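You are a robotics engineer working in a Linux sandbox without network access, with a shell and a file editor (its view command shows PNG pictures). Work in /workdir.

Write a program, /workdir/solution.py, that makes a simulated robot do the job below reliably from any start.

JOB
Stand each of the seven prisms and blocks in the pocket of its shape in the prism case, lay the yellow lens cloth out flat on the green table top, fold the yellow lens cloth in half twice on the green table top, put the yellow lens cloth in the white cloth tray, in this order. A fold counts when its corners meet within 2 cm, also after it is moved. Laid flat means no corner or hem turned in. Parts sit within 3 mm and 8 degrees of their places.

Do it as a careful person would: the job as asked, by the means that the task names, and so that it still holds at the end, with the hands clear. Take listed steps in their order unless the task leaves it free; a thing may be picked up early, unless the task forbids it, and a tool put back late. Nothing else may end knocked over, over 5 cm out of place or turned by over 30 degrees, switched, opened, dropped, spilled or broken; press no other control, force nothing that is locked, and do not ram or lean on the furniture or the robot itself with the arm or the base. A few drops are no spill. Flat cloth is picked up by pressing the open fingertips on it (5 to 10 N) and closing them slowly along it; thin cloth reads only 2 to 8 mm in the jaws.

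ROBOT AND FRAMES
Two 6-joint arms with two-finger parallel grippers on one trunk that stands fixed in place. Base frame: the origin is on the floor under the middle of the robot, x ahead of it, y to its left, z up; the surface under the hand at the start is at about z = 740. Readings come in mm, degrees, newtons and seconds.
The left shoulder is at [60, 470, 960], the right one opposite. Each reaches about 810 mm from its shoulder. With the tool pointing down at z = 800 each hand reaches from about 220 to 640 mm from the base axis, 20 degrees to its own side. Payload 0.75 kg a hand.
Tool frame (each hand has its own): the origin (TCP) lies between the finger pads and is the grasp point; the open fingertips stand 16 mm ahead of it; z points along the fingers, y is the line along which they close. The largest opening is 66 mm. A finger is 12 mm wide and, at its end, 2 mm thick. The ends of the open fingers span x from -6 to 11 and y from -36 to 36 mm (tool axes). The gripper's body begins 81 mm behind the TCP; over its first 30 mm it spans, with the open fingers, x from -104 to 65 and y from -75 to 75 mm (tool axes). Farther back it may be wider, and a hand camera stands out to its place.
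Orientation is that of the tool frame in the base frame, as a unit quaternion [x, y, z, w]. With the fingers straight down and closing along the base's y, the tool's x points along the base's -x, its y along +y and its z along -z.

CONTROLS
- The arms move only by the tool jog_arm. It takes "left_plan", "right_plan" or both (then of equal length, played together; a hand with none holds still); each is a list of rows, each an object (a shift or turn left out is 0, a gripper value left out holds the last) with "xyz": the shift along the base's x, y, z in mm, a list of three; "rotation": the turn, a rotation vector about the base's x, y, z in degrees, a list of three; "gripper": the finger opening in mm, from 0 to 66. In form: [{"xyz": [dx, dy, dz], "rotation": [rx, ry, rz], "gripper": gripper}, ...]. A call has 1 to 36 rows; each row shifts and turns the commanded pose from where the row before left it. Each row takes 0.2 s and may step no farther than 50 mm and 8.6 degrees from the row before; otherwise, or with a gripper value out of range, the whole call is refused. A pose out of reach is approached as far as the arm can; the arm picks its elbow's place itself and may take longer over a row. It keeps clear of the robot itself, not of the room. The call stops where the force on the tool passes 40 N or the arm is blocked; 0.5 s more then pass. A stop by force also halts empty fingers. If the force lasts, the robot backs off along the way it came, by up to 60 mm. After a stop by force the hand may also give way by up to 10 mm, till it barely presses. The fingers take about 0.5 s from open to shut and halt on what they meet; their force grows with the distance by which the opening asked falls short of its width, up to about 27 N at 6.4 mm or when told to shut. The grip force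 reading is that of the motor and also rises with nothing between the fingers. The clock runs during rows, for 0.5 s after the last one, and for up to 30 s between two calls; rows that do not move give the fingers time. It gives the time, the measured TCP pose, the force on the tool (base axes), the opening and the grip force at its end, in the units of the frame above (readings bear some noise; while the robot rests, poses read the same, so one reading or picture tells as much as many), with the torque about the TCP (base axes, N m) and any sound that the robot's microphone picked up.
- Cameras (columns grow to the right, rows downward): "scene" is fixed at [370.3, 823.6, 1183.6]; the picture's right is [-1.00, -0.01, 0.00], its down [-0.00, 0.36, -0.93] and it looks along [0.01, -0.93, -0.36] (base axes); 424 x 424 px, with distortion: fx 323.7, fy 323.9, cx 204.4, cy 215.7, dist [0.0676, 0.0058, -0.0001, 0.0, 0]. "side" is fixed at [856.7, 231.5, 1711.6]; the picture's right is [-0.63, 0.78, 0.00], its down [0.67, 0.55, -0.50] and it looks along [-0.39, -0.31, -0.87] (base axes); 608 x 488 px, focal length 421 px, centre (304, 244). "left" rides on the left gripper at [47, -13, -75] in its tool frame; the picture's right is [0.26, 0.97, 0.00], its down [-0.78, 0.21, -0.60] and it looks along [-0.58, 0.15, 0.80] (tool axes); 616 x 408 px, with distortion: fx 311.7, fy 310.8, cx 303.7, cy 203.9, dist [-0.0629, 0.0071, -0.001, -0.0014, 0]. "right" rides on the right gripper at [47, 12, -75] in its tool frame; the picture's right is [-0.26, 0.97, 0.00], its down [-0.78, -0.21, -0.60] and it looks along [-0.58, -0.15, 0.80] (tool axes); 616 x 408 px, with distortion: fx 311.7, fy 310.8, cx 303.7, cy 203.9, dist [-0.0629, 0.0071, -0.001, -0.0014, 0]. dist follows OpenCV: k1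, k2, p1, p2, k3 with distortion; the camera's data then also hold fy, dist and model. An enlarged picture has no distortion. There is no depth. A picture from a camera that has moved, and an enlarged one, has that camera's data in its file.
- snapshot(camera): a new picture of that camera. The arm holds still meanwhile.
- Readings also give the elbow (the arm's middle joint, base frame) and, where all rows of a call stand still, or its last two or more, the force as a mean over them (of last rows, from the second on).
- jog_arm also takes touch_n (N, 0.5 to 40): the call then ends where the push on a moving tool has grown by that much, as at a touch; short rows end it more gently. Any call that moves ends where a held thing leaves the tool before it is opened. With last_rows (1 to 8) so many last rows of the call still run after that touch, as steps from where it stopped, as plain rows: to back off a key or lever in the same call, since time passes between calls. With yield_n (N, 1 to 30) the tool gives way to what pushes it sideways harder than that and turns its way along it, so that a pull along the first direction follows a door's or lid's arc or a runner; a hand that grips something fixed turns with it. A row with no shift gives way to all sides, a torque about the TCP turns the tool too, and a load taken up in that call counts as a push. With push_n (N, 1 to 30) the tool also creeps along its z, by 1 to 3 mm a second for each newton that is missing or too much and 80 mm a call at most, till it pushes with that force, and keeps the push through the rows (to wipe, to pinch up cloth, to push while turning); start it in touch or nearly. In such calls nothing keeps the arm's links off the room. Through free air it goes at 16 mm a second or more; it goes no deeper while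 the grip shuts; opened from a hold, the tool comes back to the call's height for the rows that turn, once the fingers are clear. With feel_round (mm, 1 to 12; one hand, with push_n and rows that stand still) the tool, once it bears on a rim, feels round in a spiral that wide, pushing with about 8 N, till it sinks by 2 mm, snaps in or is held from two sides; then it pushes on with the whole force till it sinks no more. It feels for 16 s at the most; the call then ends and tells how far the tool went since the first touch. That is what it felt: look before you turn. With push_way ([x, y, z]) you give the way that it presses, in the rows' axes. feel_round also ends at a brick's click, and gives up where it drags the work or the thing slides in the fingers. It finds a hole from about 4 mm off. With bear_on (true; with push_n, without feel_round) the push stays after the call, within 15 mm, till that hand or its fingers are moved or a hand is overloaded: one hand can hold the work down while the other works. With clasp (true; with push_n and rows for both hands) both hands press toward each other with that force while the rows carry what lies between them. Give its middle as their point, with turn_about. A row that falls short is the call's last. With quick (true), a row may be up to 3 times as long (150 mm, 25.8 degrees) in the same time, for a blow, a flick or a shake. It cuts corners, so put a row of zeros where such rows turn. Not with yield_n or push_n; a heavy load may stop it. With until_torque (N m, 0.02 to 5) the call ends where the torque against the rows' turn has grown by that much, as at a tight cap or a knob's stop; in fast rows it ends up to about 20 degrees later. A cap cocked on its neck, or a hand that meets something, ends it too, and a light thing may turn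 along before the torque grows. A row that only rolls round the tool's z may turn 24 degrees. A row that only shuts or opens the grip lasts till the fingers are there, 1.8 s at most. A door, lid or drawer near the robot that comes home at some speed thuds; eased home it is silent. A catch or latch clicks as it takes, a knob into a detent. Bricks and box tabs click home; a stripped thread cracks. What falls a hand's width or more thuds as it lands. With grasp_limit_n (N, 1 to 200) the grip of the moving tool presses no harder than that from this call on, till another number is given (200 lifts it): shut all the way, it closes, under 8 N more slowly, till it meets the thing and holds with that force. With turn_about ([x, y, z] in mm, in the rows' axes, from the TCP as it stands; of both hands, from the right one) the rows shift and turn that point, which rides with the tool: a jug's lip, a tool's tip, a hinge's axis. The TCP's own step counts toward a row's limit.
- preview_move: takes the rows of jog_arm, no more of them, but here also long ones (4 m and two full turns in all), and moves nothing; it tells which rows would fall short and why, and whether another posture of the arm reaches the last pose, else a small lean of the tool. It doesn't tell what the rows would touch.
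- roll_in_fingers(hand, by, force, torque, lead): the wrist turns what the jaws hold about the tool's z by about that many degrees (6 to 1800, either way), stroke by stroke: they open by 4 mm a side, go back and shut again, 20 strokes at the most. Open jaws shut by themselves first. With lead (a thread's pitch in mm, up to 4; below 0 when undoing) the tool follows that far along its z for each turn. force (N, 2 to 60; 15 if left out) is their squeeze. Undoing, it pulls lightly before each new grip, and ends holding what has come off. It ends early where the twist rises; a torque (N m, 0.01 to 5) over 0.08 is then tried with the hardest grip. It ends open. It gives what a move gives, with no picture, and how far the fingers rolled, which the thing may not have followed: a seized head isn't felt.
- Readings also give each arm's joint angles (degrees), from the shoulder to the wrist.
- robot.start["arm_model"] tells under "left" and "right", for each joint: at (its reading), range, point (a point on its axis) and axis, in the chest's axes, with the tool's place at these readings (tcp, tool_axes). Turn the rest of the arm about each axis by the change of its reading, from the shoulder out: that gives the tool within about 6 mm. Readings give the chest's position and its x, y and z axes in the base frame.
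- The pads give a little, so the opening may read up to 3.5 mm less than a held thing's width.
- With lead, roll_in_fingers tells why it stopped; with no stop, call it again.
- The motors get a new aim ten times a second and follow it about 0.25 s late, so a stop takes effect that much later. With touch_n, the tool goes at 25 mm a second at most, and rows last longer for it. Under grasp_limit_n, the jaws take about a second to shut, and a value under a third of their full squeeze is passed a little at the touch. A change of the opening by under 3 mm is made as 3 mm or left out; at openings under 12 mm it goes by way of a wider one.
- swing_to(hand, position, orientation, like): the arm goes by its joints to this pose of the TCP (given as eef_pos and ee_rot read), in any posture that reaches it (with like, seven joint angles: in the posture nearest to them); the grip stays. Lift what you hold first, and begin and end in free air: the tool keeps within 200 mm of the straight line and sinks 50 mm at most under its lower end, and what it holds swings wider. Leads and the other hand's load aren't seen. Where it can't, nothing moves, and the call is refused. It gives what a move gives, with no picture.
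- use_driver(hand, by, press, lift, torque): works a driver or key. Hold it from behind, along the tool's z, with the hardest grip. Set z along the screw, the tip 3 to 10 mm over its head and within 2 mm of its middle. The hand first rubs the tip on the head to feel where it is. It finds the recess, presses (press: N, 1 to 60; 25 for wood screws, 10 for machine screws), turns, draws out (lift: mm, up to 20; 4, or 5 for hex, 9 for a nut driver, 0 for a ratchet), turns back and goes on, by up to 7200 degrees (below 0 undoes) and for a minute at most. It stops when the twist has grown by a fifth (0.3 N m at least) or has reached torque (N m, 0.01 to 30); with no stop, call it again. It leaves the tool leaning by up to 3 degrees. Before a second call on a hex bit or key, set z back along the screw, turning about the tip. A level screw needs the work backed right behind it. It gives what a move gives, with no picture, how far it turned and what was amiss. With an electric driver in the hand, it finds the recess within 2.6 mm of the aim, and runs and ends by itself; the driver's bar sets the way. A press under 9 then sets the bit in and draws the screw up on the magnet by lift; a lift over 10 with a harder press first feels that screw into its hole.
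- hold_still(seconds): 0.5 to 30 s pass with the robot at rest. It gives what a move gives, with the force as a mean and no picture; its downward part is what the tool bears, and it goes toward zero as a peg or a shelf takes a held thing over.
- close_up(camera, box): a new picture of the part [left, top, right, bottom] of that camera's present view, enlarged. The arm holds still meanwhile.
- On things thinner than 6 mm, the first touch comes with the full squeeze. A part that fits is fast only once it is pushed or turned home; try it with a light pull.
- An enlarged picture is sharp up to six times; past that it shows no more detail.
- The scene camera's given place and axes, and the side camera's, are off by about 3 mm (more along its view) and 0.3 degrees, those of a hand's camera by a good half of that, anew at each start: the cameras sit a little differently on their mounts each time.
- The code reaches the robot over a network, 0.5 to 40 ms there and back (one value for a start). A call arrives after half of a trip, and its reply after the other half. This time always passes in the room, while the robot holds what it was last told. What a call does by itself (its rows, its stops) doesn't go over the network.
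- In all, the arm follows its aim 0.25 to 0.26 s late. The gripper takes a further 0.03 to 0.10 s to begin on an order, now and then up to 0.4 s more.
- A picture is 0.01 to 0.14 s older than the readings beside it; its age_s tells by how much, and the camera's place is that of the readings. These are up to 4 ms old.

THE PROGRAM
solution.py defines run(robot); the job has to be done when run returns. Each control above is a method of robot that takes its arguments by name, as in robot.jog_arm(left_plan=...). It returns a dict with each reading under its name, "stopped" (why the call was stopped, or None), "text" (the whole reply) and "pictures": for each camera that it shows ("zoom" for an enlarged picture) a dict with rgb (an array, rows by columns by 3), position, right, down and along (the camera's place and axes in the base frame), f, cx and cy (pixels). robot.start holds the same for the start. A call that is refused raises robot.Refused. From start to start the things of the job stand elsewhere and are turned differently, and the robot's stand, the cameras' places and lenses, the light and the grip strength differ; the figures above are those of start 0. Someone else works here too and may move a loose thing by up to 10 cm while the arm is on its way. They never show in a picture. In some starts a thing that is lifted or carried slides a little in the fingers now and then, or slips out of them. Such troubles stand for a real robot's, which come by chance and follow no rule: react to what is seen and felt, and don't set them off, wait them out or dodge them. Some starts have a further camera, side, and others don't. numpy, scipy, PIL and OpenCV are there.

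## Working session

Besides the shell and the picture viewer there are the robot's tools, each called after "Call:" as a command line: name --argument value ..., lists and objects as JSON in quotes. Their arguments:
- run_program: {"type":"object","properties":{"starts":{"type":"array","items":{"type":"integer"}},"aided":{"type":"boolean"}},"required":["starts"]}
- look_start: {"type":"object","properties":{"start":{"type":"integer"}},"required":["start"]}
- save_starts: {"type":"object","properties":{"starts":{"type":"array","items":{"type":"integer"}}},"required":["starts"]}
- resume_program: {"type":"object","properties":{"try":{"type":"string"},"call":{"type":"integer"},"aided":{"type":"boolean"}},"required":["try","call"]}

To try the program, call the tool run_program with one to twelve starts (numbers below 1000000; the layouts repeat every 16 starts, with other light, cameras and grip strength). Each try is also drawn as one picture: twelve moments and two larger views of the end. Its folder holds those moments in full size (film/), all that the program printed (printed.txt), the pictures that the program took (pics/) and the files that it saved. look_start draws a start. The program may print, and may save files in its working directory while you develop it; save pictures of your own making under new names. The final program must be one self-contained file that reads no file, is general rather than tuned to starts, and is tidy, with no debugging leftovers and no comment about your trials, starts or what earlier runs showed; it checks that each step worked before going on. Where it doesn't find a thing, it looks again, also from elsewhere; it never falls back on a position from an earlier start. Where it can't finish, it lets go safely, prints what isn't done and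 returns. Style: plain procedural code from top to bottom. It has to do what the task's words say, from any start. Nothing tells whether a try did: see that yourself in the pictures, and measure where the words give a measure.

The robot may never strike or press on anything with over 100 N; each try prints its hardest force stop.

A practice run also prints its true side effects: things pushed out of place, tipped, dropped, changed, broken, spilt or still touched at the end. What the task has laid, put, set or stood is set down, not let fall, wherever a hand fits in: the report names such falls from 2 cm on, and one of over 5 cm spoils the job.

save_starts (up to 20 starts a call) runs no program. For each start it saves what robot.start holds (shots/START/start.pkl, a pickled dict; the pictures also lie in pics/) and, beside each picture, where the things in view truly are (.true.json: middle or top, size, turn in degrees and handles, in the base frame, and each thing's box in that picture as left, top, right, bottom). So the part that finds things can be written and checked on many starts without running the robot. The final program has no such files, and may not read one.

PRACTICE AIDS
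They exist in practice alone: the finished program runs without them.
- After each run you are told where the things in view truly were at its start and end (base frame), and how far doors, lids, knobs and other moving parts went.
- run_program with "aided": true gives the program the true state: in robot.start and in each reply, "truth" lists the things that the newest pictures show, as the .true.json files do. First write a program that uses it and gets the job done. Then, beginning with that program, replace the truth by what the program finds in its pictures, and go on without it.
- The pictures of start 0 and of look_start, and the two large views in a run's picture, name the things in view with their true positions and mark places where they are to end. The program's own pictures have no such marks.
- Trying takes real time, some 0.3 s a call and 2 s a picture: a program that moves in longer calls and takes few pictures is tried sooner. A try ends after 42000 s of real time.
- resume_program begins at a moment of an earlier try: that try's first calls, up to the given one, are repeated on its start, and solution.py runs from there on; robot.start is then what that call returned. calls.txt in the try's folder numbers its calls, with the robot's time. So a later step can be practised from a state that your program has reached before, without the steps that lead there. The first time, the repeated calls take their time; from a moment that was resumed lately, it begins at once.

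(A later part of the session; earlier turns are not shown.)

```bash
cd /workdir && cat src/70_cloth.py src/80_fold.py
```

```text
# ---------------------------------------------------------------- seeing the cloth and the tray

CLOTH_SIDE, TRAY_SIDE, TRAY_HEIGHT = 290.0, 210.0, 25.0
MAP_STEP = 2.0
MAP = grid_on((150, -800), (950, 600), MAP_STEP, TABLE_Z + 1.5)
SQUARE = np.array([[1.0, 1], [-1, 1], [-1, -1], [1, -1]]) / 2


def cloth_mask(view):
    """What is yellow in a picture, with the pale sheen on the ridges within it."""
    r, g, b = np.moveaxis(cv2.GaussianBlur(view["rgb"], (0, 0), 0.6) + 4.0, -1, 0).clip(1.0)
    yellow = r * g / (b * b) * (r > 0.9 * g) * (r < 1.55 * g) * (g > 35)
    width = int(view["focal"] / 36) * 2 + 1
    within = cv2.morphologyEx((yellow > 3.0).astype(np.uint8), cv2.MORPH_CLOSE, np.ones((width, width), np.uint8))
    return (within > 0) & (yellow > 1.8)


def largest_patch(mask):
    labels = ndimage.label(mask)[0]
    return ndimage.binary_fill_holes(labels == 1 + np.bincount(labels.ravel(), minlength=2)[1:].argmax())


def depth_in(region):
    """How far each cell of the map lies inside a region; below zero outside it."""
    inner, outer = (cv2.distanceTransform(part.astype(np.uint8), cv2.DIST_L2, 5) for part in (region, ~region))
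    return (inner - outer - np.where(region, 0.5, -0.5)).clip(-500, 500) * MAP_STEP


def map_at(values, points):
    cells = (np.asarray(points, float)[..., :2] - MAP[0, 0, :2]) / MAP_STEP
    return ndimage.map_coordinates(values, [cells[..., 1], cells[..., 0]], order=1, mode="nearest")


def region_of(polygon):
    cells = (np.asarray(polygon)[:, :2] - MAP[0, 0, :2]) / MAP_STEP * 16
    return cv2.fillPoly(np.zeros(MAP.shape[:2], np.uint8), [cells.round().astype(np.int32)], 1, shift=4) > 0


def outline_of(region):
    """Points round a region of the map, counter-clockwise and 2 mm apart."""
    contours = cv2.findContours(region.astype(np.uint8), cv2.RETR_EXTERNAL, cv2.CHAIN_APPROX_NONE)[0]
    line = max(contours, key=len)[::-1, 0] * MAP_STEP + MAP[0, 0, :2]
    line = ndimage.gaussian_filter1d(line, 0.8, axis=0, mode="wrap")
    line = np.r_[line, line[:1]]
    marks = np.r_[0.0, np.cumsum(np.linalg.norm(np.diff(line, axis=0), axis=1))]
    return np.array([np.interp(np.arange(0.0, marks[-1] - 1.0, 2.0), marks, axis) for axis in line.T]).T


def rectangle(place, length, width):
    """The corners of a level rectangle round a pose, counter-clockwise from its far left one."""
    return apply(place, np.c_[SQUARE * [length, width], np.zeros(4)])


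def tray_region():
    return region_of(rectangle(world["tray"], TRAY_SIDE, TRAY_SIDE))


def swing_all(goals, floor=TABLE_Z + 70.0, grip=66.0):
    """Take hands through free air to their joints, together."""
    tracks = {hand: swing_track(hand, q, floor, ()) for hand, q in goals.items()}
    follow(pace(tracks, 45.0), {hand: [grip] for hand in goals})
    return all(gap(tool(hand), tool_at(hand, q))[0] < 15.0 or swing(hand, q, floor) for hand, q in goals.items())


def rest(hand):
    return posture_for(hand, (world[hand]["shoulder"] + [280.0, 0.0, 60.0], pointing(0.0, 15.0)))


def step_aside(hands):
    for hand in hands:
        if np.abs(world[hand]["q"] - rest(hand)).max() > 5.0:
            swing(hand, rest(hand))


def reach_to(hand, point):
    return np.linalg.norm(np.asarray(point)[..., :2] - world[hand]["shoulder"][:2], axis=-1)


def watch(spot):
    """Pictures of a spot of the table from high above, taken by the hands that are near enough."""
    target, goals = lifted(spot, TABLE_Z), {}
    near = sorted(HANDS, key=lambda hand: reach_to(hand, target))
    near = near if reach_to(near[1], target) <= 770.0 else near[:1]
    for hand in near:
        outward = heading(target - world[hand]["shoulder"])
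        options = (viewpoint(hand, target, distance, sight_line(outward, tilt), (305, 95 + 50 * len(near)), outward)
                   for distance, tilt in ((510.0, 18.0), (460.0, 5.0), (435.0, -8.0), (380.0, -15.0)))
        goals[hand] = next((q for q in options if q is not None), None)
    near = [hand for hand in near if goals[hand] is not None]
    if len(near) == 2 and apart({hand: {"q": q, "pose": tool_at(hand, q), "gape": 66.0} for hand, q in goals.items()}) < 30.0:
        near = near[:1]
    swing_all({hand: goals[hand] if hand in near else rest(hand) for hand in HANDS})
    return [look(hand) for hand in near]


def chart(views, region=True):
    """Maps of the cloth within a region, of the bare table and of all that the views show."""
    yellow, seen = share_seen(views, [cloth_mask(view) for view in views], MAP)
    green = share_seen(views, [table_and_glass(view)[0] for view in views], MAP)[0]
    return largest_patch(region & (yellow > np.maximum(0.3, 1.1 * green))), green > 0.3, seen > 0.5


def see_cloth():
    """The cloth's outline, from as many views as it takes to see all of it; None if it is nowhere on the table."""
    views, spot, outline = [], world["cloth"], None
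    elsewhere = [(450, -50), (520, -380), (520, 250), (680, -250), (420, -600), (420, 550)]
    for _ in range(7):
        views += watch(spot)
        cloth, _, seen = chart(views)
        if cloth.sum() * MAP_STEP ** 2 < 5000.0:
            spot = elsewhere[0]
            elsewhere = elsewhere[1:] + [spot]
            continue
        outline, world["cloth"] = outline_of(cloth), MAP[cloth].mean(axis=0)
        cut = outline[map_at(depth_in(seen), outline) < 3.0]
        if len(cut) < 3:
            break
        spot = cut[np.linalg.norm(cut - spot[:2], axis=1).argmax()]
    return outline


def area_of(outline):
    return cv2.contourArea(outline.astype(np.float32))


def four_corners(outline, out):
    """An outline's corners as a rectangle's, counter-clockwise from the far left one as seen along the heading `out`."""
    yaw = out + wrap(cv2.minAreaRect(outline.astype(np.float32))[2] - out, 90.0)
    return [{"at": outline[(outline @ bearing(yaw + angle)[:2]).argmax()], "inward": yaw + angle + 180.0, "angle": 90.0}
            for angle in (45.0, 135.0, 225.0, 315.0)]


def shape_of(outline, corners):
    """The lengths of the left, near, right and far side between four corners, and how far the outline strays from them."""
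    points = np.array([corner["at"] for corner in corners])
    stray = max(abs(cv2.pointPolygonTest(points.astype(np.float32), point, True)) for point in outline.tolist())
    return np.linalg.norm(np.roll(points, -1, axis=0) - points, axis=1), stray


def quadrangle(outline, out):
    """Where straight lines along an outline's four sides meet, counter-clockwise from the far left as seen along `out`."""
    ends, lines = np.array([corner["at"] for corner in four_corners(outline, out)]), []
    for first, last in zip(ends, np.roll(ends, -1, axis=0)):
        length, along = np.linalg.norm(last - first), unit(last - first)
        x, y = np.array([along, [-along[1], along[0]]]) @ (outline - (first + last) / 2).T
        own = (np.abs(x) < 0.5 * length - 14.0) & (np.abs(y) < 35.0)
        dx, dy, *point = cv2.fitLine((outline[own] if own.sum() > 5 else np.array([first, last])).astype(np.float32),
                                     cv2.DIST_HUBER, 1.5, 0.01, 0.01).ravel()
        lines.append([-dy, dx, dy * point[0] - dx * point[1]])
    meetings = np.cross(np.roll(lines, 1, axis=0), lines)
    return meetings[:, :2] / (meetings[:, 2:] + 1e-9)


def corner_of(outline, quad, k):
    """A corner of the cloth's quadrangle, with how far the cloth stops short of it and how blunt it is there."""
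    inward = heading(unit(quad[k - 1] - quad[k]) + unit(quad[(k + 1) % 4] - quad[k]))
    depth, across = ((outline - quad[k]) @ turn(2, inward)[:2, :2]).T
    return {"at": quad[k], "inward": inward, "angle": 90.0, "short": depth.min(), "blunt": np.ptp(across[depth < depth.min() + 9.0]) - 18.0}


def frame_of(spot):
    return lifted(spot["at"], TABLE_Z), turn(2, spot["inward"])


def find_tip(hand, corner, within, height=2.0):
    """The cloth's corner near a given one, as a hand's camera shows it, and whether the table shows beyond it.
    None if no cloth lies there."""
    view, frame = look(hand), frame_of(corner)
    grid, free = grid_on((-within, -within), (within, within), 0.5, height), ~finger_mask(view)
    yellow = sample(cloth_mask(view) & free, project(view, apply(frame, grid))) > 0.5
    points = grid[largest_patch(yellow) & yellow]
    if len(points) < 120:
        return None
    foremost = points[points[:, 0] < points[:, 0].min() + 20.0]
    point = np.array([foremost[:, 0].max() - 0.5 * np.sqrt(len(foremost)), foremost[:, 1].mean(), 0.0])
    beyond = apply(frame, point + grid_on((-3, -4), (0, 5), 1.0, height))
    return dict(corner, at=apply(frame, point)[:2], plain=sample(free, project(view, beyond)).min() > 0.5)


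def hem_runs(shade):
    """For each cell of a picture: how much of a hem runs from it along the rows, over 36 cells and with any waves."""
    step = ndimage.gaussian_filter(shade, (1.0, 1.3), order=(1, 0)).clip(0)
    step, run = np.minimum(ndimage.white_tophat(step, (11, 1)) / 0.035, 1.0), np.zeros_like(step)
    for weight in np.linspace(0.5, 1.5, 36) / 36:
        ahead = np.roll(run, -1, axis=1)
        run = weight * step + np.maximum(ahead, ndimage.maximum_filter1d(ahead, 3, axis=0) - 0.1 * weight)
    return run


def layer_tips(view, corner):
    """The points near a corner of the folded cloth from which two hems run: the corners of its layers."""
    grid = apply(frame_of(dict(corner, inward=corner["inward"] - 45.0)), grid_on((-25, -25), (70, 70), 0.5, 4.0))
    pixels = project(view, grid)
    shade = np.where(sample(cloth_mask(view), pixels) > 0.5, np.log(sample(view["rgb"][..., 0], pixels) + 30.0), 3.8)
    score = ndimage.gaussian_filter(np.minimum(hem_runs(shade), hem_runs(shade.T).T)[:150, :150], 0.7)
    return grid[:150, :150][(score > 0.8) & (score == ndimage.maximum_filter(score, 17))]


def pose_of(quad):
    return lifted(quad.mean(axis=0), TABLE_Z), turn(2, heading(quad[0] + quad[3] - quad[1] - quad[2]))


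def sides_of(quad):
    return np.linalg.norm(np.roll(quad, -1, axis=0) - quad, axis=1)


def find_tray(views):
    """The pose of the tray's floor, by matching a white square on the green; None if the views do not show it."""
    greens = [table_and_glass(view)[0] for view in views]
    whites = [(view["rgb"].min(axis=2) > 85) & ~green & ~cloth_mask(view) for view, green in zip(views, greens)]
    white, green = (share_seen(views, masks, MAP + (TRAY_HEIGHT - 4.0) * UP)[0] for masks in (whites, greens))
    evidence, half, best = np.float32(white * (MAP[..., 0] > 200.0) - green), 90, (0.0, None)
    for yaw in np.arange(-45.0, 45.0, 1.5):
        pattern = np.zeros((2 * half + 1, 2 * half + 1), np.float32)
        for side, value in ((TRAY_SIDE + 40.0, -1.0), (TRAY_SIDE, 1.0), (TRAY_SIDE - 70.0, 0.3)):
            corners = (SQUARE @ turn(2, yaw)[:2, :2].T * side / MAP_STEP + half) * 16
            cv2.fillPoly(pattern, [corners.round().astype(np.int32)], value, shift=4)
        _, score, _, (x, y) = cv2.minMaxLoc(cv2.filter2D(evidence, -1, pattern / np.abs(pattern).sum()))
        if score > best[0]:
            best = (score, (lifted(MAP[y, x], TABLE_Z + 3.0), turn(2, yaw)))
    return best[1] if best[0] > 0.4 else None


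def corners_along(outline):
    """The convex corners of an outline, each with its place, inward bisector and angle."""
    def angles(reach):
        ahead, behind = np.roll(outline, -reach, axis=0) - outline, np.roll(outline, reach, axis=0) - outline
        return np.degrees(np.arctan2(behind[:, 1], behind[:, 0]) - np.arctan2(ahead[:, 1], ahead[:, 0])) % 360, ahead

    wide, ahead = angles(14)
    fine = angles(6)[0]
    blunt = wide + fine
    peaks = np.flatnonzero((blunt == ndimage.minimum_filter1d(blunt, 21, mode="wrap")) & (wide < 150))
    return [{"at": outline[k], "inward": heading(ahead[k]) + wide[k] / 2, "angle": wide[k],
             "doubt": abs(wide[k] - 92.0) + 0.7 * abs(fine[k] - 98.0)} for k in peaks]


def choose_place(room):
    """The pose at which the flat cloth has room on the table, within reach of both hands."""
    clear = depth_in(~region_of(rectangle(world["case"], *2 * CASE_HALF[:2])))
    middles = grid_on((390, -220), (425, 5), 5.0, TABLE_Z).reshape(-1, 1, 3)
    rim = middles + along_outline(SQUARE * 295.0, 20.0, 0.0)[0]
    nearest = map_at(clear, rim).min(axis=1)
    cost = 2.0 * (30.0 - map_at(room, rim[:, rim[0, :, 0] > 280.0]).min(axis=1)).clip(0)
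    cost += 3.0 * (30.0 - nearest).clip(0) + 0.3 * (70.0 - nearest).clip(0) - 0.5 * middles[:, 0, 0]
    reach = reach_to("left", middles + [147.0, 147.0, 0.0])[:, 0]
    cost += 0.1 * reach + 0.4 * (reach - 670.0).clip(0) + 10.0 * (reach - 700.0).clip(0)
    return middles[cost.argmin(), 0], np.eye(3)


# ---------------------------------------------------------------- handling the cloth

TIP = np.array([0.0, 0.0, 16.0])
ACROSS = {"left": -1.0, "right": 1.0}
# A pinch has one fingertip on the cloth and ploughs a corner or hem up to it with the other. Its tries for one
# ply and for two: the opening, how far inside the cloth its middle lies, and how much lower the outer fingertip is.
CLOTH_PINCHES = {1: [(32.0, 9.0, 1.0), (36.0, 14.0, 1.0), (32.0, 23.0, 0.0)],
                 2: [(40.0, 13.0, 1.8), (42.0, 14.0, 2.4), (46.0, 17.0, 1.2)]}


def tip(hand):
    return apply(tool(hand), TIP)


def tip_pose(point, yaw, lean):
    """The pose that puts the lower part of the fingertips on a point."""
    R = pointing(yaw, lean)
    return point + UP * 6.0 * abs(R[2, 0]) + np.clip(lean / 6.0, -4.0, 4.0) * bearing(yaw) - R @ TIP, R


def effort(hand, pose):
    """Joints for a pose and how awkward they are; (None, inf) out of reach."""
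    q = posture_for(hand, pose)
    if q is None:
        return None, np.inf
    beyond = np.array([q[1] - 60.0, 48.0 - q[2], abs(q[3]), 40.0 - q[4], abs(q[5]) - 100.0]).clip(0)
    return q, beyond @ [2.0, 1.5, 0.1, 1.0, 0.3]


def arm_points(hand, q):
    """Points on a hand's body and its forearm."""
    pose, (_, elbow, wrist) = tool_at(hand, q), chain(hand, q)
    forearm = [box_corners(point, [25.0] * 3) for point in np.linspace(wrist, elbow, 6)]
    return np.concatenate([apply(pose, BODY_CORNERS), apply(pose, BODY[:, 0]), [apply(pose, TIP)], *forearm])


def apart(ways):
    """How much room both hands leave each other in these stances."""
    for hand, way in ways.items():
        if "points" not in way:
            way["points"] = arm_points(hand, way["q"])
    return min(clearance(ways[a]["pose"], ways[a]["gape"], ways[b]["points"]) for a, b in (HANDS, HANDS[::-1]))


def things():
    """Points on the tray's rim, on the case and on the prisms."""
    rim = along_outline(SQUARE * TRAY_SIDE, 6.0, 0.0)[0]
    return np.concatenate([apply(world["tray"], rim + z * UP) for z in (8.0, TRAY_HEIGHT - 3.0)] + [obstacles(None)])


def stances(hand, options, gape=0.0):
    """From (point, yaw, lean, cost), the ways in which a hand can have its fingertips there; the best first."""
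    ways, points = [], things()
    for point, yaw, lean, cost in options:
< truncated lines 307-311 >
...an - 15.0) + 3.0 * max(0.0, 14.0 - room)
            if room > 4.0:
                ways.append({"cost": cost, "point": point, "yaw": yaw, "lean": lean, "gape": gape, "pose": pose, "q": q})
    return sorted(ways, key=lambda way: way["cost"])


def joint_stances(options):
    """Choices from each hand's stances that keep the hands apart; the best first."""
    choices = itertools.product(*(ways[:36] for ways in options.values()))
    for choice in sorted(choices, key=lambda ways: sum(way["cost"] for way in ways)):
        if len(choice) == 1 or apart(dict(zip(options, choice))) > 30.0:
            yield dict(zip(options, choice))


def closing_way(corner, yaw):
    """The heading from the outer finger to the inner one."""
    return corner["inward"] + wrap(yaw + 90.0 - corner["inward"], 180.0)


def pinch_point(corner, depth):
    return lifted(corner["at"], TABLE_Z) + depth * bearing(corner["inward"])


def hover_joints(hand, way):
    """Joints that hold a hand over its stance, so that its camera has the spot in plain view; None out of reach."""
    for back, rise in ((35.0, 70.0), (15.0, 55.0), (0.0, 40.0)):
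        point = way["point"] + rise * UP - (back + 0.85 * rise * np.tan(np.radians(way["lean"]))) * bearing(way["yaw"])
        q = joints_for(hand, tip_pose(point, way["yaw"], way["lean"]), way["q"], 0.5)
        if q is not None:
            return q
    return None


def pinch_stances(hand, corner, penalty=lambda yaw: 0.0):
    """Stances for pinching a corner or a spot of a hem; `penalty` weighs the hand's heading."""
    (gape, depth, drop), found = CLOTH_PINCHES[corner.get("plies", 1)][0], []
    options = [(pinch_point(corner, depth), yaw, lean, 0.1 * abs(off) + penalty(yaw))
               for off, side, lean in itertools.product(range(-45, 46, 15), (-90, 90), (-30, -15, 0, 15, 30, 40, 47))
               for yaw in [wrap(corner["inward"] + off + side)]]
    for way in stances(hand, options, gape)[:45]:
        way.update(corner=corner, hover=hover_joints(hand, way))
        way["cost"] += effort(hand, pinch_pose(way, -6.0, drop))[1] - effort(hand, way["pose"])[1]
        found += [way] * bool(way["hover"] is not None and way["cost"] < np.inf)
    return sorted(found, key=lambda way: way["cost"])


def has_cloth(hand):
    return 0.8 < opening(hand) < 14.0


def sharpened(corner, view):
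    """A corner as a close view shows it, but no farther off, as a raised one seems to be; None if it is not there."""
    cloth, green, seen = chart([view], region_of(rectangle(frame_of(corner), 110.0, 110.0)))
    outline, inward = outline_of(cloth) if cloth.any() else np.zeros((0, 2)), bearing(corner["inward"])[:2]
    outline = outline[(np.linalg.norm(outline - corner["at"], axis=1) < 28.0) & (map_at(depth_in(seen), outline) > 3.0)]
    if len(outline) < 8:
        return corner if "plies" in corner and not map_at(green, [corner["at"] + 25.0 * inward])[0] else None
    away = np.linalg.norm(outline - corner["at"], axis=1)
    found = outline[(outline @ inward + 0.2 * away if corner["angle"] < 140.0 else away).argmin()]
    sight = unit(corner["at"] - view["pose"][0][:2])
    return dict(corner, at=found - max(0.0, (found - corner["at"]) @ sight - 3.0) * sight)


def inspect(chosen):
    """Take the hands over their stances, and give the corners as seen from there; None if one is not found."""
    swing_all({hand: way["hover"] for hand, way in chosen.items()}, TABLE_Z + 65.0)
    corners = {hand: sharpened(way["corner"], look(hand)) for hand, way in chosen.items()}
    return None if None in corners.values() else corners


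def roll_for(way, drop, gape):
    """The turn that makes the outer fingertip lower than the inner one by `drop`."""
    return np.degrees(drop / np.maximum(gape, 14.0))[..., None] * bearing(closing_way(way["corner"], way["yaw"]) - 90.0)


def pinch_pose(way, height, drop):
    """A stance's pose at a height, rolled so that the outer fingertip is the lower one."""
    position, R = tip_pose(way["point"] + height * UP, way["yaw"], way["lean"])
    rolled = to_matrix(roll_for(way, drop, way["gape"])) @ R
    return position + (R - rolled) @ TIP + way["gape"] / 2 * abs(rolled[2, 1]) * UP, rolled


def rub(rows, force, **options):
    """Play each hand's rows while it presses down."""
    plans = {hand + "_plan": [{}, {}] + own + [{}] for hand, own in rows.items()}
    take_readings(world["robot"].jog_arm(push_n=force, push_way=[0, 0, -1], **plans, **options))


def press_and_close(chosen):
    """Press the open fingertips on the cloth's corners and close them slowly."""
    def poses(height):
        return {hand: pinch_pose(way, height, way["drop"]) for hand, way in chosen.items()}

    high = {hand: shifted(pose, -0.5 * chosen[hand]["lean"] * bearing(chosen[hand]["yaw"])) for hand, pose in poses(42.0).items()}
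    move({hand: [high[hand], pose] for hand, pose in poses(13.0).items()}, 15.0, {hand: way["gape"] for hand, way in chosen.items()})
    settle(poses(8.0), 1.5, 2)
    if max(gap(tool(hand), pose)[0] for hand, pose in poses(8.0).items()) > 15.0:
        return
    move({hand: [pose] for hand, pose in poses(-2.0).items()}, 4.0)
    for hand, way in chosen.items():
        way["touch"] = lifted(tip(hand), TABLE_Z) + opening(hand) / 2 * bearing(closing_way(way["corner"], way["yaw"]))
    for _ in range(5):
        plans, rows = {}, int(max(opening(hand) for hand in chosen) / 4.0) + 1
        for hand, way in chosen.items():
            left = opening(hand) * (opening(hand) > 6.0)
            step = left / rows / 2 * bearing(closing_way(way["corner"], way["yaw"]))
            gapes = np.linspace(left, 0.0, rows + 1)
            plans[hand + "_plan"] = [{"gripper": left}] + [
                {"gripper": float(gape), "xyz": step.tolist(), "rotation": roll.tolist()}
                for gape, roll in zip(gapes[1:], np.diff(roll_for(way, way["drop"], gapes), axis=0))] + [{}, {}]
        reply = take_readings(world["robot"].jog_arm(push_n=7.0, push_way=[0, 0, -1], **plans))
        if not reply["stopped"] and all(opening(hand) < 6.0 or reply[hand + "_gripper_force"] > 12.0 for hand in chosen):
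            break
    if any(opening(hand) > 3.5 and world["readings"][hand + "_gripper_force"] < 12.0 for hand in chosen):
        log("EARLY", opening("left"), opening("right"))
        set_grips({hand: 0.0 for hand in chosen}, 3)


def release(hands, gape=24.0):
    """Open the fingers a little and lift them off the cloth."""
    set_grips({hand: gape for hand in hands}, 3)
    move({hand: [shifted(tool(hand), 25.0 * UP - 25.0 * tool(hand)[1][:, 2])] for hand in hands}, 10.0)


def pinch(chosen, first=0):
    """Pinch up the cloth at these stances, in another way where a hand misses. Tells whether all hands have got it."""
    empty = dict(chosen)
    for attempt in range(3):
        corners = inspect(empty)
        if corners is None:
            break
        for hand, way in empty.items():
            gape, depth, drop = CLOTH_PINCHES[way["corner"].get("plies", 1)][(first + attempt) % 3]
            way.update(corner=corners[hand], point=pinch_point(corners[hand], depth), gape=gape, depth=depth, drop=drop)
            world[hand]["stance"] = way
        press_and_close(empty)
        empty = {hand: way for hand, way in empty.items() if not has_cloth(hand) or opening(hand) < 1.25}
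        if not empty:
            return True
        release(empty)
    if len(empty) < len(chosen):
        release([hand for hand in chosen if hand not in empty])
    return False


def plan_way(ways, yaws, start):
    """Poses that lead the fingertips through points, near the headings wished for, with the hands leaning as their
    reach needs. Gives them and the last stances, or None."""
    poses, last = {hand: [] for hand in ways}, start
    for k in range(len(next(iter(ways.values())))):
        choices = {}
        for hand, way in ways.items():
            yaw, lean, most = last[hand]["yaw"], last[hand]["lean"], min(47.0 + 0.4 * (way[k][2] - TABLE_Z), 85.0)
            choices[hand] = stances(hand, [
                (way[k], yaw + spin, min(lean + tilt, most), 0.15 * (abs(spin) + abs(tilt)) + 0.4 * abs(wrap(yaw + spin - yaws[hand][k])))
                for spin in (-80, -50, -30, -15, -5, 0, 5, 15, 30, 50, 80) for tilt in (-40, -25, -10, 0, 10, 25, 40)
                if -36.0 < lean + tilt <= most + 10.0])
        last = next(joint_stances(choices), None)
        if last is None:
            return None
        for hand, way in last.items():
            poses[hand].append(way["pose"])
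    return poses, last


def lead(ways, yaws, speed=25.0):
    """Lead the fingertips through points. Tells whether they got through, still holding the cloth."""
    plan = plan_way(ways, yaws, {hand: world[hand]["stance"] for hand in ways})
    if plan is None or not all(has_cloth(hand) for hand in ways):
        return False
    for hand in ways:
        world[hand]["stance"] = plan[1][hand]
    return move(plan[0], speed) and all(has_cloth(hand) for hand in ways)


def bar():
    """Middle, heading from right to left, and length of the line between the fingertips of both hands."""
    line = tip("left") - tip("right")
    return (tip("left") + tip("right")) / 2, heading(line), np.linalg.norm(line)


def lead_bar(steps, speed=25.0):
    """Lead the line between the fingertips through steps like those of bar(); the hands turn with it."""
    ways = {hand: [middle + side * length * bearing(angle) for middle, angle, length in steps]
            for hand, side in zip(HANDS, (0.5, -0.5))}
    return lead(ways, {hand: [angle + world[hand]["to bar"] for _, angle, _ in steps] for hand in HANDS}, speed)


def stretch(middle, angle, length, most):
    """Draw the hands apart till the cloth holds them back. Gives the length at which it is just taut."""
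    while length < most and lead_bar([(middle, angle, length + 9.0)], 10.0):
        length += 9.0
        taut = bar()[2]
        if taut < length - 6.0:
            lead_bar([(middle, angle, 2 * taut - length - 6.0)], 10.0)
            return taut - 6.0
    return length


def lay_down(end):
    """Lift the cloth by both hands, draw it taut, let it hang before the table's edge and trail it over that edge to a
    point. Tells whether it went well."""
    middle, angle, length = bar()
    for hand in HANDS:
        world[hand]["to bar"] = world[hand]["stance"]["yaw"] - angle
    top = end + [-215.0, 0.0, 340.0]
    rise = [(lifted(middle + t * (top - middle), TABLE_Z + z * (top[2] - TABLE_Z)), angle + t * wrap(90.0 - angle),
             length - 6.0) for t, z in ((0.0, 0.15), (0.05, 0.4), (0.2, 0.7), (0.45, 0.9), (0.7, 1.0), (1.0, 1.0))]
    if not lead_bar(rise):
        return False
    length = stretch(top, 90.0, length - 6.0, 340.0)
    for near, dip in ((187.0, 90.0), (200.0, 90.0), (215.0, 0.0), (245.0, 0.0), (290.0, 0.0))[2 if world["edge"] < 210.0 else 0:]:
        way = [(near + 35.0, 335.0), (near, 305.0), (near + 2.0, 300.0 - dip), (near + 85.0, 250.0 - dip),
               (end[0] - 170.0, 160.0 - 0.7 * dip), (end[0] - 70.0, 50.0), (end[0] - 22.0, 17.0), (end[0], 7.0)]
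        log("  near", near)
        if lead_bar([(np.array([x, end[1], TABLE_Z + z]), 90.0, length) for x, z in way]):
            return True
    return False


def draping(end, out, room=np.inf):
    """The fingertips' way down that trails a hanging cloth onto the table, to lie from `end` along `out`.

    It begins no farther from `end` than `room` times the hanging length.
    """
    steps = [(1.34, 1.2), (1.22, 1.03), (0.97, 0.88), (0.6, 0.55), (0.25, 0.2), (0.08, 0.04), (0.0, 0.0)]
    return [np.maximum(end + 360.0 * min(x, room) * out + (360.0 * z + 7.0) * UP, [205.0, -np.inf, 0.0]) for x, z in steps]


def trail(hand, way, yaw):
    """Lift the cloth by one hand till it hangs free, and trail it down this way. Tells whether it went well."""
    first = tip(hand)
    rise = [lifted(first + t * (way[0] - first), max(first[2], TABLE_Z + z * (way[0][2] - TABLE_Z)))
            for t, z in ((0.0, 0.13), (0.0, 0.4), (0.1, 0.65), (0.3, 0.9), (0.7, 1.0))]
    return lead({hand: rise + way}, {hand: [yaw] * len(rise + way)})


def trail_across(hand, place):
    """Trail the cloth along a free strip of the table that both hands reach. Gives its direction, or None."""
    blocked, lanes, shoulder = cKDTree(things()[things()[:, 0] > 200.0, :2]), [], world[hand]["shoulder"]
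    for angle, x, y in itertools.product(range(0, 360, 15), (-30, 0, 30, 60), range(-90, 91, 30)):
        out = bearing(angle)
        lane = place[0] + [x, y, 0.0] + np.outer(np.linspace(-190.0, 190.0, 17), out)
        cost = (130.0 - blocked.query(lane[:, :2])[0].min()).clip(0) + 4.0 * (265.0 - lane[:, 0].min()).clip(0)
        reach = np.linalg.norm([(lane[0] - shoulder)[:2], (draping(lane[0], out)[0] - shoulder)[:2]], axis=1)
        cost += 1.5 * (reach - [680.0, 720.0]).clip(0).sum() + 0.3 * abs(lane[8, 1]) + 0.3 * abs(abs(out[1]) * 100.0 - 70.0)
        lanes.append((cost, lane[0], out))
    lanes.sort(key=lambda lane: lane[0])
    for (_, end, out), room in itertools.product(lanes[:12:4] + lanes[20:200:30], (1.34, 1.15, 0.95)):
        if has_cloth(hand) and trail(hand, draping(end, out, room), heading(end - shoulder)):
            return out
    return None


def put_down(place):
    """Set down whatever the hands still hold, and let go of it."""
    holding = [hand for hand in HANDS if has_cloth(hand)]
    if holding and tip(holding[-1])[2] > TABLE_Z + 30.0:
        hand = max(holding, key=opening)
        other, holding = HANDS[hand == "left"], [hand]
        release([other], 66.0)
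        swing(other, rest(other))
        if trail_across(hand, place) is None and has_cloth(hand):
            outward = heading(place[0] - world[hand]["shoulder"])
            low = stances(hand, [(place[0] + 20.0 * UP - back * bearing(outward), outward, lean, back)
                                 for lean in (0, 15, 30, 45) for back in (0.0, 60.0, 120.0)])
            if low:
                swing(hand, low[0]["q"], TABLE_Z + 200.0, 25.0)
    if holding:
        release(holding)


def push_tray(travel):
    """Slide the tray to the right or to the left, with the open right fingers at the middle of its side."""
    middle, way = world["tray"][0], world["tray"][1][:, 1] * np.sign(travel[1])
    first, last = (lifted(point - TRAY_SIDE / 2 * way, TABLE_Z + 8.0) for point in (middle - 28.0 * way, middle + travel - 3.0 * way))
    points = (first + 60.0 * UP, first, first + 17.0 * way, last, last - 15.0 * way + 60.0 * UP)
    for lean, side in itertools.product((0, 15, -15, 30), (0, 180)):
        poses = [tip_pose(point, heading(way) + side, lean) for point in points]
        joints = [posture_for("right", pose) for pose in poses]
        if all(q is not None for q in joints) and np.ptp(joints, axis=0).max() < 75.0:
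            return swing("right", joints[0], grip=60.0) and all(move({"right": [pose]}, 12.0) for pose in poses[1:])
    return False
```

```bash
cd /workdir && cat dev/hooks.py dev/trace.py dev/cj.py dev/e85.py dev/lay.py dev/dup.sh | cut -c1-220
```

```text
# ================= DEV HOOKS (not in the final program)
import pickle as _pk, time as _tm, traceback as _tb
VERBOSE=False; _out=[]; VIEWS=[]; MOVES=[]; TRUTH={}
def log(*a):
    if not _out: _out.append(open('out.txt','w'))
    np.set_printoptions(precision=2,suppress=True,linewidth=200)
    _out[0].write('[%d %.0fs] '%(_Rob.n,world.get('readings',{}).get('clock',0))+' '.join(('%.2f'%x if isinstance(x,float) else str(x)) for x in a)+'\n'); _out[0].flush()
class _Rob:
    n=0
    def __init__(s,r): s.r=r; s.start=r.start; s.Refused=r.Refused; s.note(r.start)
    def note(s,o):
        for t in o.get('truth') or []: TRUTH[t['name']]=t
    def __getattr__(s,name):
        def f(**k):
            o=getattr(s.r,name)(**k); _Rob.n+=1; s.note(o)
            if o.get('stopped'): log('STOPPED',name,o['stopped'][:150])
            if k.get('push_n') and VERBOSE: log('TEXT',o['text'][:900].replace('\n',' | '))
            for key in o:
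                if 'short' in key: log('SHORT',key,str(o[key])[:150])
            return o
        return f
_look=look
def look(camera,around=None):
    v=_look(camera,around); v['n']=_Rob.n
    VIEWS.append(dict(v,rgb=cv2.imencode('.png',v['rgb'].astype(np.uint8))[1],tag=world.get('tag'),truth=dict(TRUTH)))
    return v
_follow=follow
def follow(paths,grips=None,**o):
    before={h:(world[h]['q'].copy(),world[h]['slack'].copy()) for h in paths}
    r=_follow(paths,grips,**o)
    for h in paths: MOVES.append((h,before[h],np.array(paths[h]),world[h]['q'].copy(),r,o))
    return r
def dump():
    _pk.dump(dict(views=VIEWS,moves=MOVES,world={k:v for k,v in world.items() if k not in('robot','readings')},truth=TRUTH,ckpt=CKPT),open('log.pkl','wb'))
def dev_run(robot,fn):
    try: fn(_Rob(robot))
    except Exception: log(_tb.format_exc()); print("EXC",_tb.format_exc()[-200:])
    finally: log('cpu',_tm.process_time()); dump()
CKPT={}
def checkpoint(name):
    w={k:v for k,v in world.items() if k not in('robot','surveyed','lenses')}
    w['readings']={k:v for k,v in w['readings'].items() if k not in('pictures','truth')}
    w['lenses']={c:dict(v,rgb=v['rgb'].shape) for c,v in world['lenses'].items()}
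    CKPT[name]=(_Rob.n,_pk.dumps(w)); log('CHECKPOINT',name,_Rob.n)
def restore(robot,blob):
    import base64,zlib
    n,b=_pk.loads(zlib.decompress(base64.b64decode(blob))); world.update(_pk.loads(b)); _Rob.n=n; world['robot']=robot
    for v in world['lenses'].values(): v['rgb']=np.zeros(v['rgb'],np.float32)
def _short(x):
    if isinstance(x,tuple) and len(x)==2 and isinstance(x[0],np.ndarray) and x[0].shape==(3,) and getattr(x[1],'shape',0)==(3,3):
        return '<%s tilt%.0f yaw%.0f>'%(np.round(x[0],1).tolist(),np.degrees(np.arccos(np.clip(x[1][2,2],-1,1))),heading(x[1][:,0]))
    if isinstance(x,(tuple,list)): return '('+', '.join(_short(y) for y in x[:6])+')'
    if isinstance(x,dict): return 'view' if 'rgb' in x else '{'+', '.join(k[:6]+':'+_short(v) for k,v in x.items())+'}'
    if isinstance(x,np.ndarray): return str(np.round(x,1).tolist()) if x.size<13 else 'arr'+str(x.shape)
    if isinstance(x,(float,np.floating)): return '%.2f'%x
    return str(x)[:40]
_depth=[0]
def trace(*names,args=3):
    for n in names:
        def mk(n,f):
            def g(*a,**k):
                _depth[0]+=1
                try: r=f(*a,**k)
                finally: _depth[0]-=1
                log('  '*_depth[0]+n,_short(a[:args]),'->',_short(r),'open %.1f %.1f'%(opening('left'),opening('right')))
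                return r
            return g
        globals()[n]=mk(n,globals()[n])
trace('calibrate_arm','pinch','lay_down','push_tray','scrape','swivel','flatten','fold_over','stow',args=0)
def TC(): return np.array(TRUTH['yellow lens cloth']['own_corners'])
def own():
    t=TRUTH.get('yellow lens cloth'); return t and (np.array(t['own_corners']).astype(int).tolist(),t['lies_open'],t['top_z'])
_pw=plan_way
def plan_way(*a):
    r=_pw(*a)
    if r is None: log('NO PLAN')
    return r
_sc=see_cloth
def see_cloth():
    world['tag']='watch'; o=_sc(); world['tag']=None
    if o is not None:
        sides,stray=shape_of(o,four_corners(o,0.)); log('SEE area',area_of(o)/9e4,sides.round(),stray,own())
        if area_of(o)>7e4 and TRUTH:
            q=quadrangle(o,0.); T=TC(); s=''
            for k in range(4):
                j=np.linalg.norm(q[k]-T[:,:2],axis=1).argmin(); c=corner_of(o,q,k)
                s+=' | d%2d z%2d s%2d b%2d'%(np.linalg.norm(q[k]-T[j,:2]),T[j,2]-740,c['short'],c['blunt'])
            log('STATE',TRUTH['yellow lens cloth']['lies_open'],'t%d'%(TRUTH['yellow lens cloth']['top_z']-740),s,sides_of(q).round().astype(int),q.mean(0).round().astype(int),round(heading(pose_of(q)[1][:,0])))
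    return o
_insp=inspect
def inspect(ch):
    world['tag']='hover'; r=_insp(ch); world['tag']=None
    log(' inspect',{h[0]:(w['corner']['at'].round().tolist(),r and r[h]['at'].round().tolist(),round(w['yaw']),w['lean'],round(w['cost'])) for h,w in ch.items()}); return r
_pc=press_and_close
def press_and_close(ch):
    T=TC() if TRUTH else np.zeros((4,3)); _pc(ch)
    for h,w in ch.items():
        d=np.linalg.norm(T[:,:2]-w['corner']['at'],axis=1); k=d.argmin(); R=turn(2,-w['corner']['inward']); c=lifted(w['corner']['at'],TABLE_Z)
        log('PINCH',h[0],w['corner'].get('plies',1),int(w['depth']),'off %d lean %d ang %d r %d'%(wrap(w['yaw']+90-w['corner']['inward'],180),w['lean'],w['corner']['angle'],reach_to(h,c)),'k%d d%d z%d'%(k,d[k],T[k,2]-741
PROBE=[True]
def probe(tag,hands):
    if tag.startswith('peek'): return peeks(tag,hands)
    if not PROBE[0]: return
    world['tag']='film:'+tag
    if tag=='tight':
        T=TC(); h=list(hands)[-1]; c=T[np.linalg.norm(T-tip(h),axis=1).argmin()]; look('scene',box_corners(lifted(c,750)+[-15,15,0],[35,35,10])); world['tag']=None; return
    for h in hands: look(h)
    if tag!='look': look('scene',box_corners(lifted(TC().mean(0),770),[130,160,40]))
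    world['tag']='film:look' if tag=='look' else None
    if tag!='look': log('  probe',tag,TC().astype(int).tolist(),{h[0]:(tip(h).round().astype(int).tolist(),opening(h)) for h in hands})
def result(tag):
    if not TRUTH: return
    T=TC(); D=np.linalg.norm(T[:,None]-T[None],axis=2); VIEWS[-1]['result']=tag
    log('RES',tag,'max %.0f'%D.max(),['%d/%d: %+.0f %+.0f %+.0f'%(i,j,*(T[i]-T[j])) for i in range(4) for j in range(i) if D[i,j]<80])
def prepare(robot):
    wake_up(robot); locate_case(); swing('right',rest('right'),grip=66.)
    calibrate_arm('left',['left']); swing('left',rest('left')); calibrate_arm('right',['left','right'])
    for n in OUTLINES:
        if n in TRUTH: world['loose'][n]=(np.array(TRUTH[n]['centre']),np.eye(3))
    clear_place(); checkpoint('cal')
def cloth_job(f=None):
    r=(f or fold_and_stow)(); log('FAILED',r); print(r)
    if r: put_down(world['place'])
    if not r: log('restored',restore_tray())
    result('end')
def run(robot): dev_run(robot,main)
_meas=measures
def measures(quad,outline,depth,length):
    r=_meas(quad,outline,depth,length); T=TC(); D=np.sort(np.linalg.norm(T[:,None]-T[None],axis=2),axis=1)
    worst=D[:,1].max() if length>200 else D.max(); log('   verdict',r,'true %.0f'%worst); return r or worst<40

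def rel(tag,targets):
    if not TRUTH: return
    T=TC(); s=''
    for h,t in targets.items():
        s+=' |%s'%h[0]
        for a in range(4):
            d=turn(2,-t['inward'])@(T[a]-lifted(t['at'],741))
            if np.linalg.norm(d)<70: s+=' %d:%+d %+d z%d'%(a,*d.round())
    log('  REL',tag,s)
def low_view(p,h):
    o=[(p-back*bearing(h+e)+(38.-p[2]+740)*UP,h+e+ACROSS['right']*CAMYAW,lean,2*abs(e)+1.5*(110-back)) for back in (110.,90.,70.,50.) for e in (0,-12,12) for lean in (-15,0,15,30)]
    w=stances('right',[x for x in o if tip_pose(*x[:3])[0][0]>205.],66.)
    return w[0]['q'] if w else None
CAMYAW=10.
def peeks(tag,ks):
    if not ks: return
    outline,quad=see_quadrangle(); VIEWS[-1]['quad']=(tag,quad,outline)
    for k in ks:
        c=corner_of(outline,quad,k); p=pinch_point(c,12.)+4*UP
        if 'tray' in tag: p=p+3*UP
        step_aside(['left'])
        for off,tilt in ((0,8),(-45,55),(0,52),(45,55)):
            q=viewpoint('right',p,210.,sight_line(c['inward']+off,tilt),(300,120)) if tilt<10 else low_view(p,c['inward']+off)
            if q is not None and swing('right',q,TABLE_Z+45.,grip=66.):
                world['tag']='film:'+tag; look('right',box_corners(p+8*bearing(c['inward']),[36,36,5])); VIEWS[-1]['peek']=(tag,k,off,tilt,c,quad); world['tag']=None
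        rel(tag,{'right':c})
# tipping test first, then cloth cycles
PROBE[0]=False
trace('pick','set_down',args=1)
_probe=probe
def probe(tag,x):
    if tag=='spread':
        side,c,n,s=x; T=TC(); D=np.linalg.norm(T[:,None]-T[None],axis=2).max(); D2=np.linalg.norm(T[:,None,:2]-T[None,:,:2],axis=2).max()
        where='tray' if np.linalg.norm(c['at']-world['tray'][0][:2])<150 else 'packet'
        VIEWS[-1]['peek']=('peek '+where,0,int(side),52,c,None); log('SPREAD',where,int(side),'tips',n,'est',np.round(s),'true %.0f/%.0f'%(D,D2))
    elif tag=='push': world['tag']='film:push'; look('left'); world['tag']=None
def state(name):
    t=TRUTH[name]; p=world['loose'].get(name)
    return t['centre'],t['tilt'],p and (_short(p),round(heading(-p[1][2])))
_sc2=see_cloth
def see_cloth():
    if world['readings']['clock']>LIMIT+100 and world.get('phase')=='spread': raise RuntimeError('time')
    return _sc2()
_spr=spread_cloth
def spread_cloth():
    world['phase']='spread'; r=_spr(); world['phase']='fold'; return r
_cm=corners_meet
def corners_meet(k,w):
    r=_cm(k,w if k==1 else 40.); log('MEET',k,r); return r
LIMIT=900
def main(robot):
    wake_up(robot); get_ready(); name='triangular prism'
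    if TRUTH[name]['tilt']>60:
        survey(False); log('CASE',state(name)); move_prism(name,way_round(name,world['loose'][name]),True); log('CASE',state(name))
    for n in OUTLINES:
        if n in TRUTH: world['loose'][n]=(np.array(TRUTH[n]['centre']),np.eye(3))
    clear_place(); checkpoint('cal')
    for k in range(9):
        log('OUT',fold_and_stow(17.)); put_down(world['place'])
        if world['readings']['clock']>LIMIT-200: break
    log('restored',restore_tray())
# lay.py NNN : corner offsets per layer (u outward from the last fold, v outward from the first, z), relative to the bottom corner
import sys,glob,pickle,numpy as np
rows={}; C=lambda t:np.array(t['own_corners'])
for pre in sys.argv[1:]:
  for r in sorted(glob.glob('/workdir/runs/%s*'%pre)):
    try: L=pickle.load(open(r+'/log.pkl','rb'))
    except Exception: continue
    s=''
    for v in L['views']:
        k=v.get('result'); t=v['truth'].get('yellow lens cloth')
        if k=='brought':
            b=C(t)
            if t['lies_open']>0.8: up1=b[:,0]<b[:,0].mean()
            else: b2=b; up2=b[:,0]<b[:,0].mean()
        if k=='fold2' and t['lies_open']<0.36:
            order=[int(np.flatnonzero(m)[0]) if m.any() else 0 for m in (~up1&~up2,up1&~up2,up1&up2,~up1&up2)]
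            d=b2[order[1]]-b2[order[0]]; e=b2[order[2]]-b2[order[3]]
            s+='\n'+r[-11:]+' strip 2:%+3d%+3d%3d 3:%+3d%+3d%3d'%(d[0],-d[1],d[2],-e[0],-e[1],e[2])
        if k in('fold2','stowed') and t['lies_open']<0.36:
            T=C(t); Q=np.array(t['corners'])[:,:2]; a=Q[1]-Q[0]; a=np.degrees(np.arctan2(a[1],a[0])); a=np.radians((a+45)%90-45+180*(k=='stowed')*0)
            if k=='stowed':
                o=T[:,:2].mean(0)-Q.mean(0); h=np.arctan2(o[1],o[0])+np.pi/4; a+=np.round((h-a)/(np.pi/2))*np.pi/2
            M=np.array([[np.cos(a),np.sin(a),0],[np.sin(a),-np.cos(a),0],[0,0,1]]); D=(T[order[1:]]-T[order[0]])@M.T
            m=np.linalg.norm(T[:,None]-T[None],axis=2).max(); m2=np.linalg.norm(T[:,None,:2]-T[None,:,:2],axis=2).max()
            s+=' | %s %2d/%2d'%(k[0],m,m2)+''.join('  %+3d%+3d%3d'%tuple(x) for x in D.round())
            if m<45: rows.setdefault(k,[]).append(D.ravel())
    print(s[1:] or r[-11:]+' -')
for k,v in rows.items(): print(k,'mean',np.mean(v,0).round().reshape(3,3).tolist(),'sd',np.std(v,0).round().reshape(3,3).tolist())
cd /workdir; cat src/*.py | grep -E "^(def |[A-Z_]+ =)" | sed -E 's/def ([a-z_0-9]+).*/\1/; s/ =.*//' | sort | uniq -d
```

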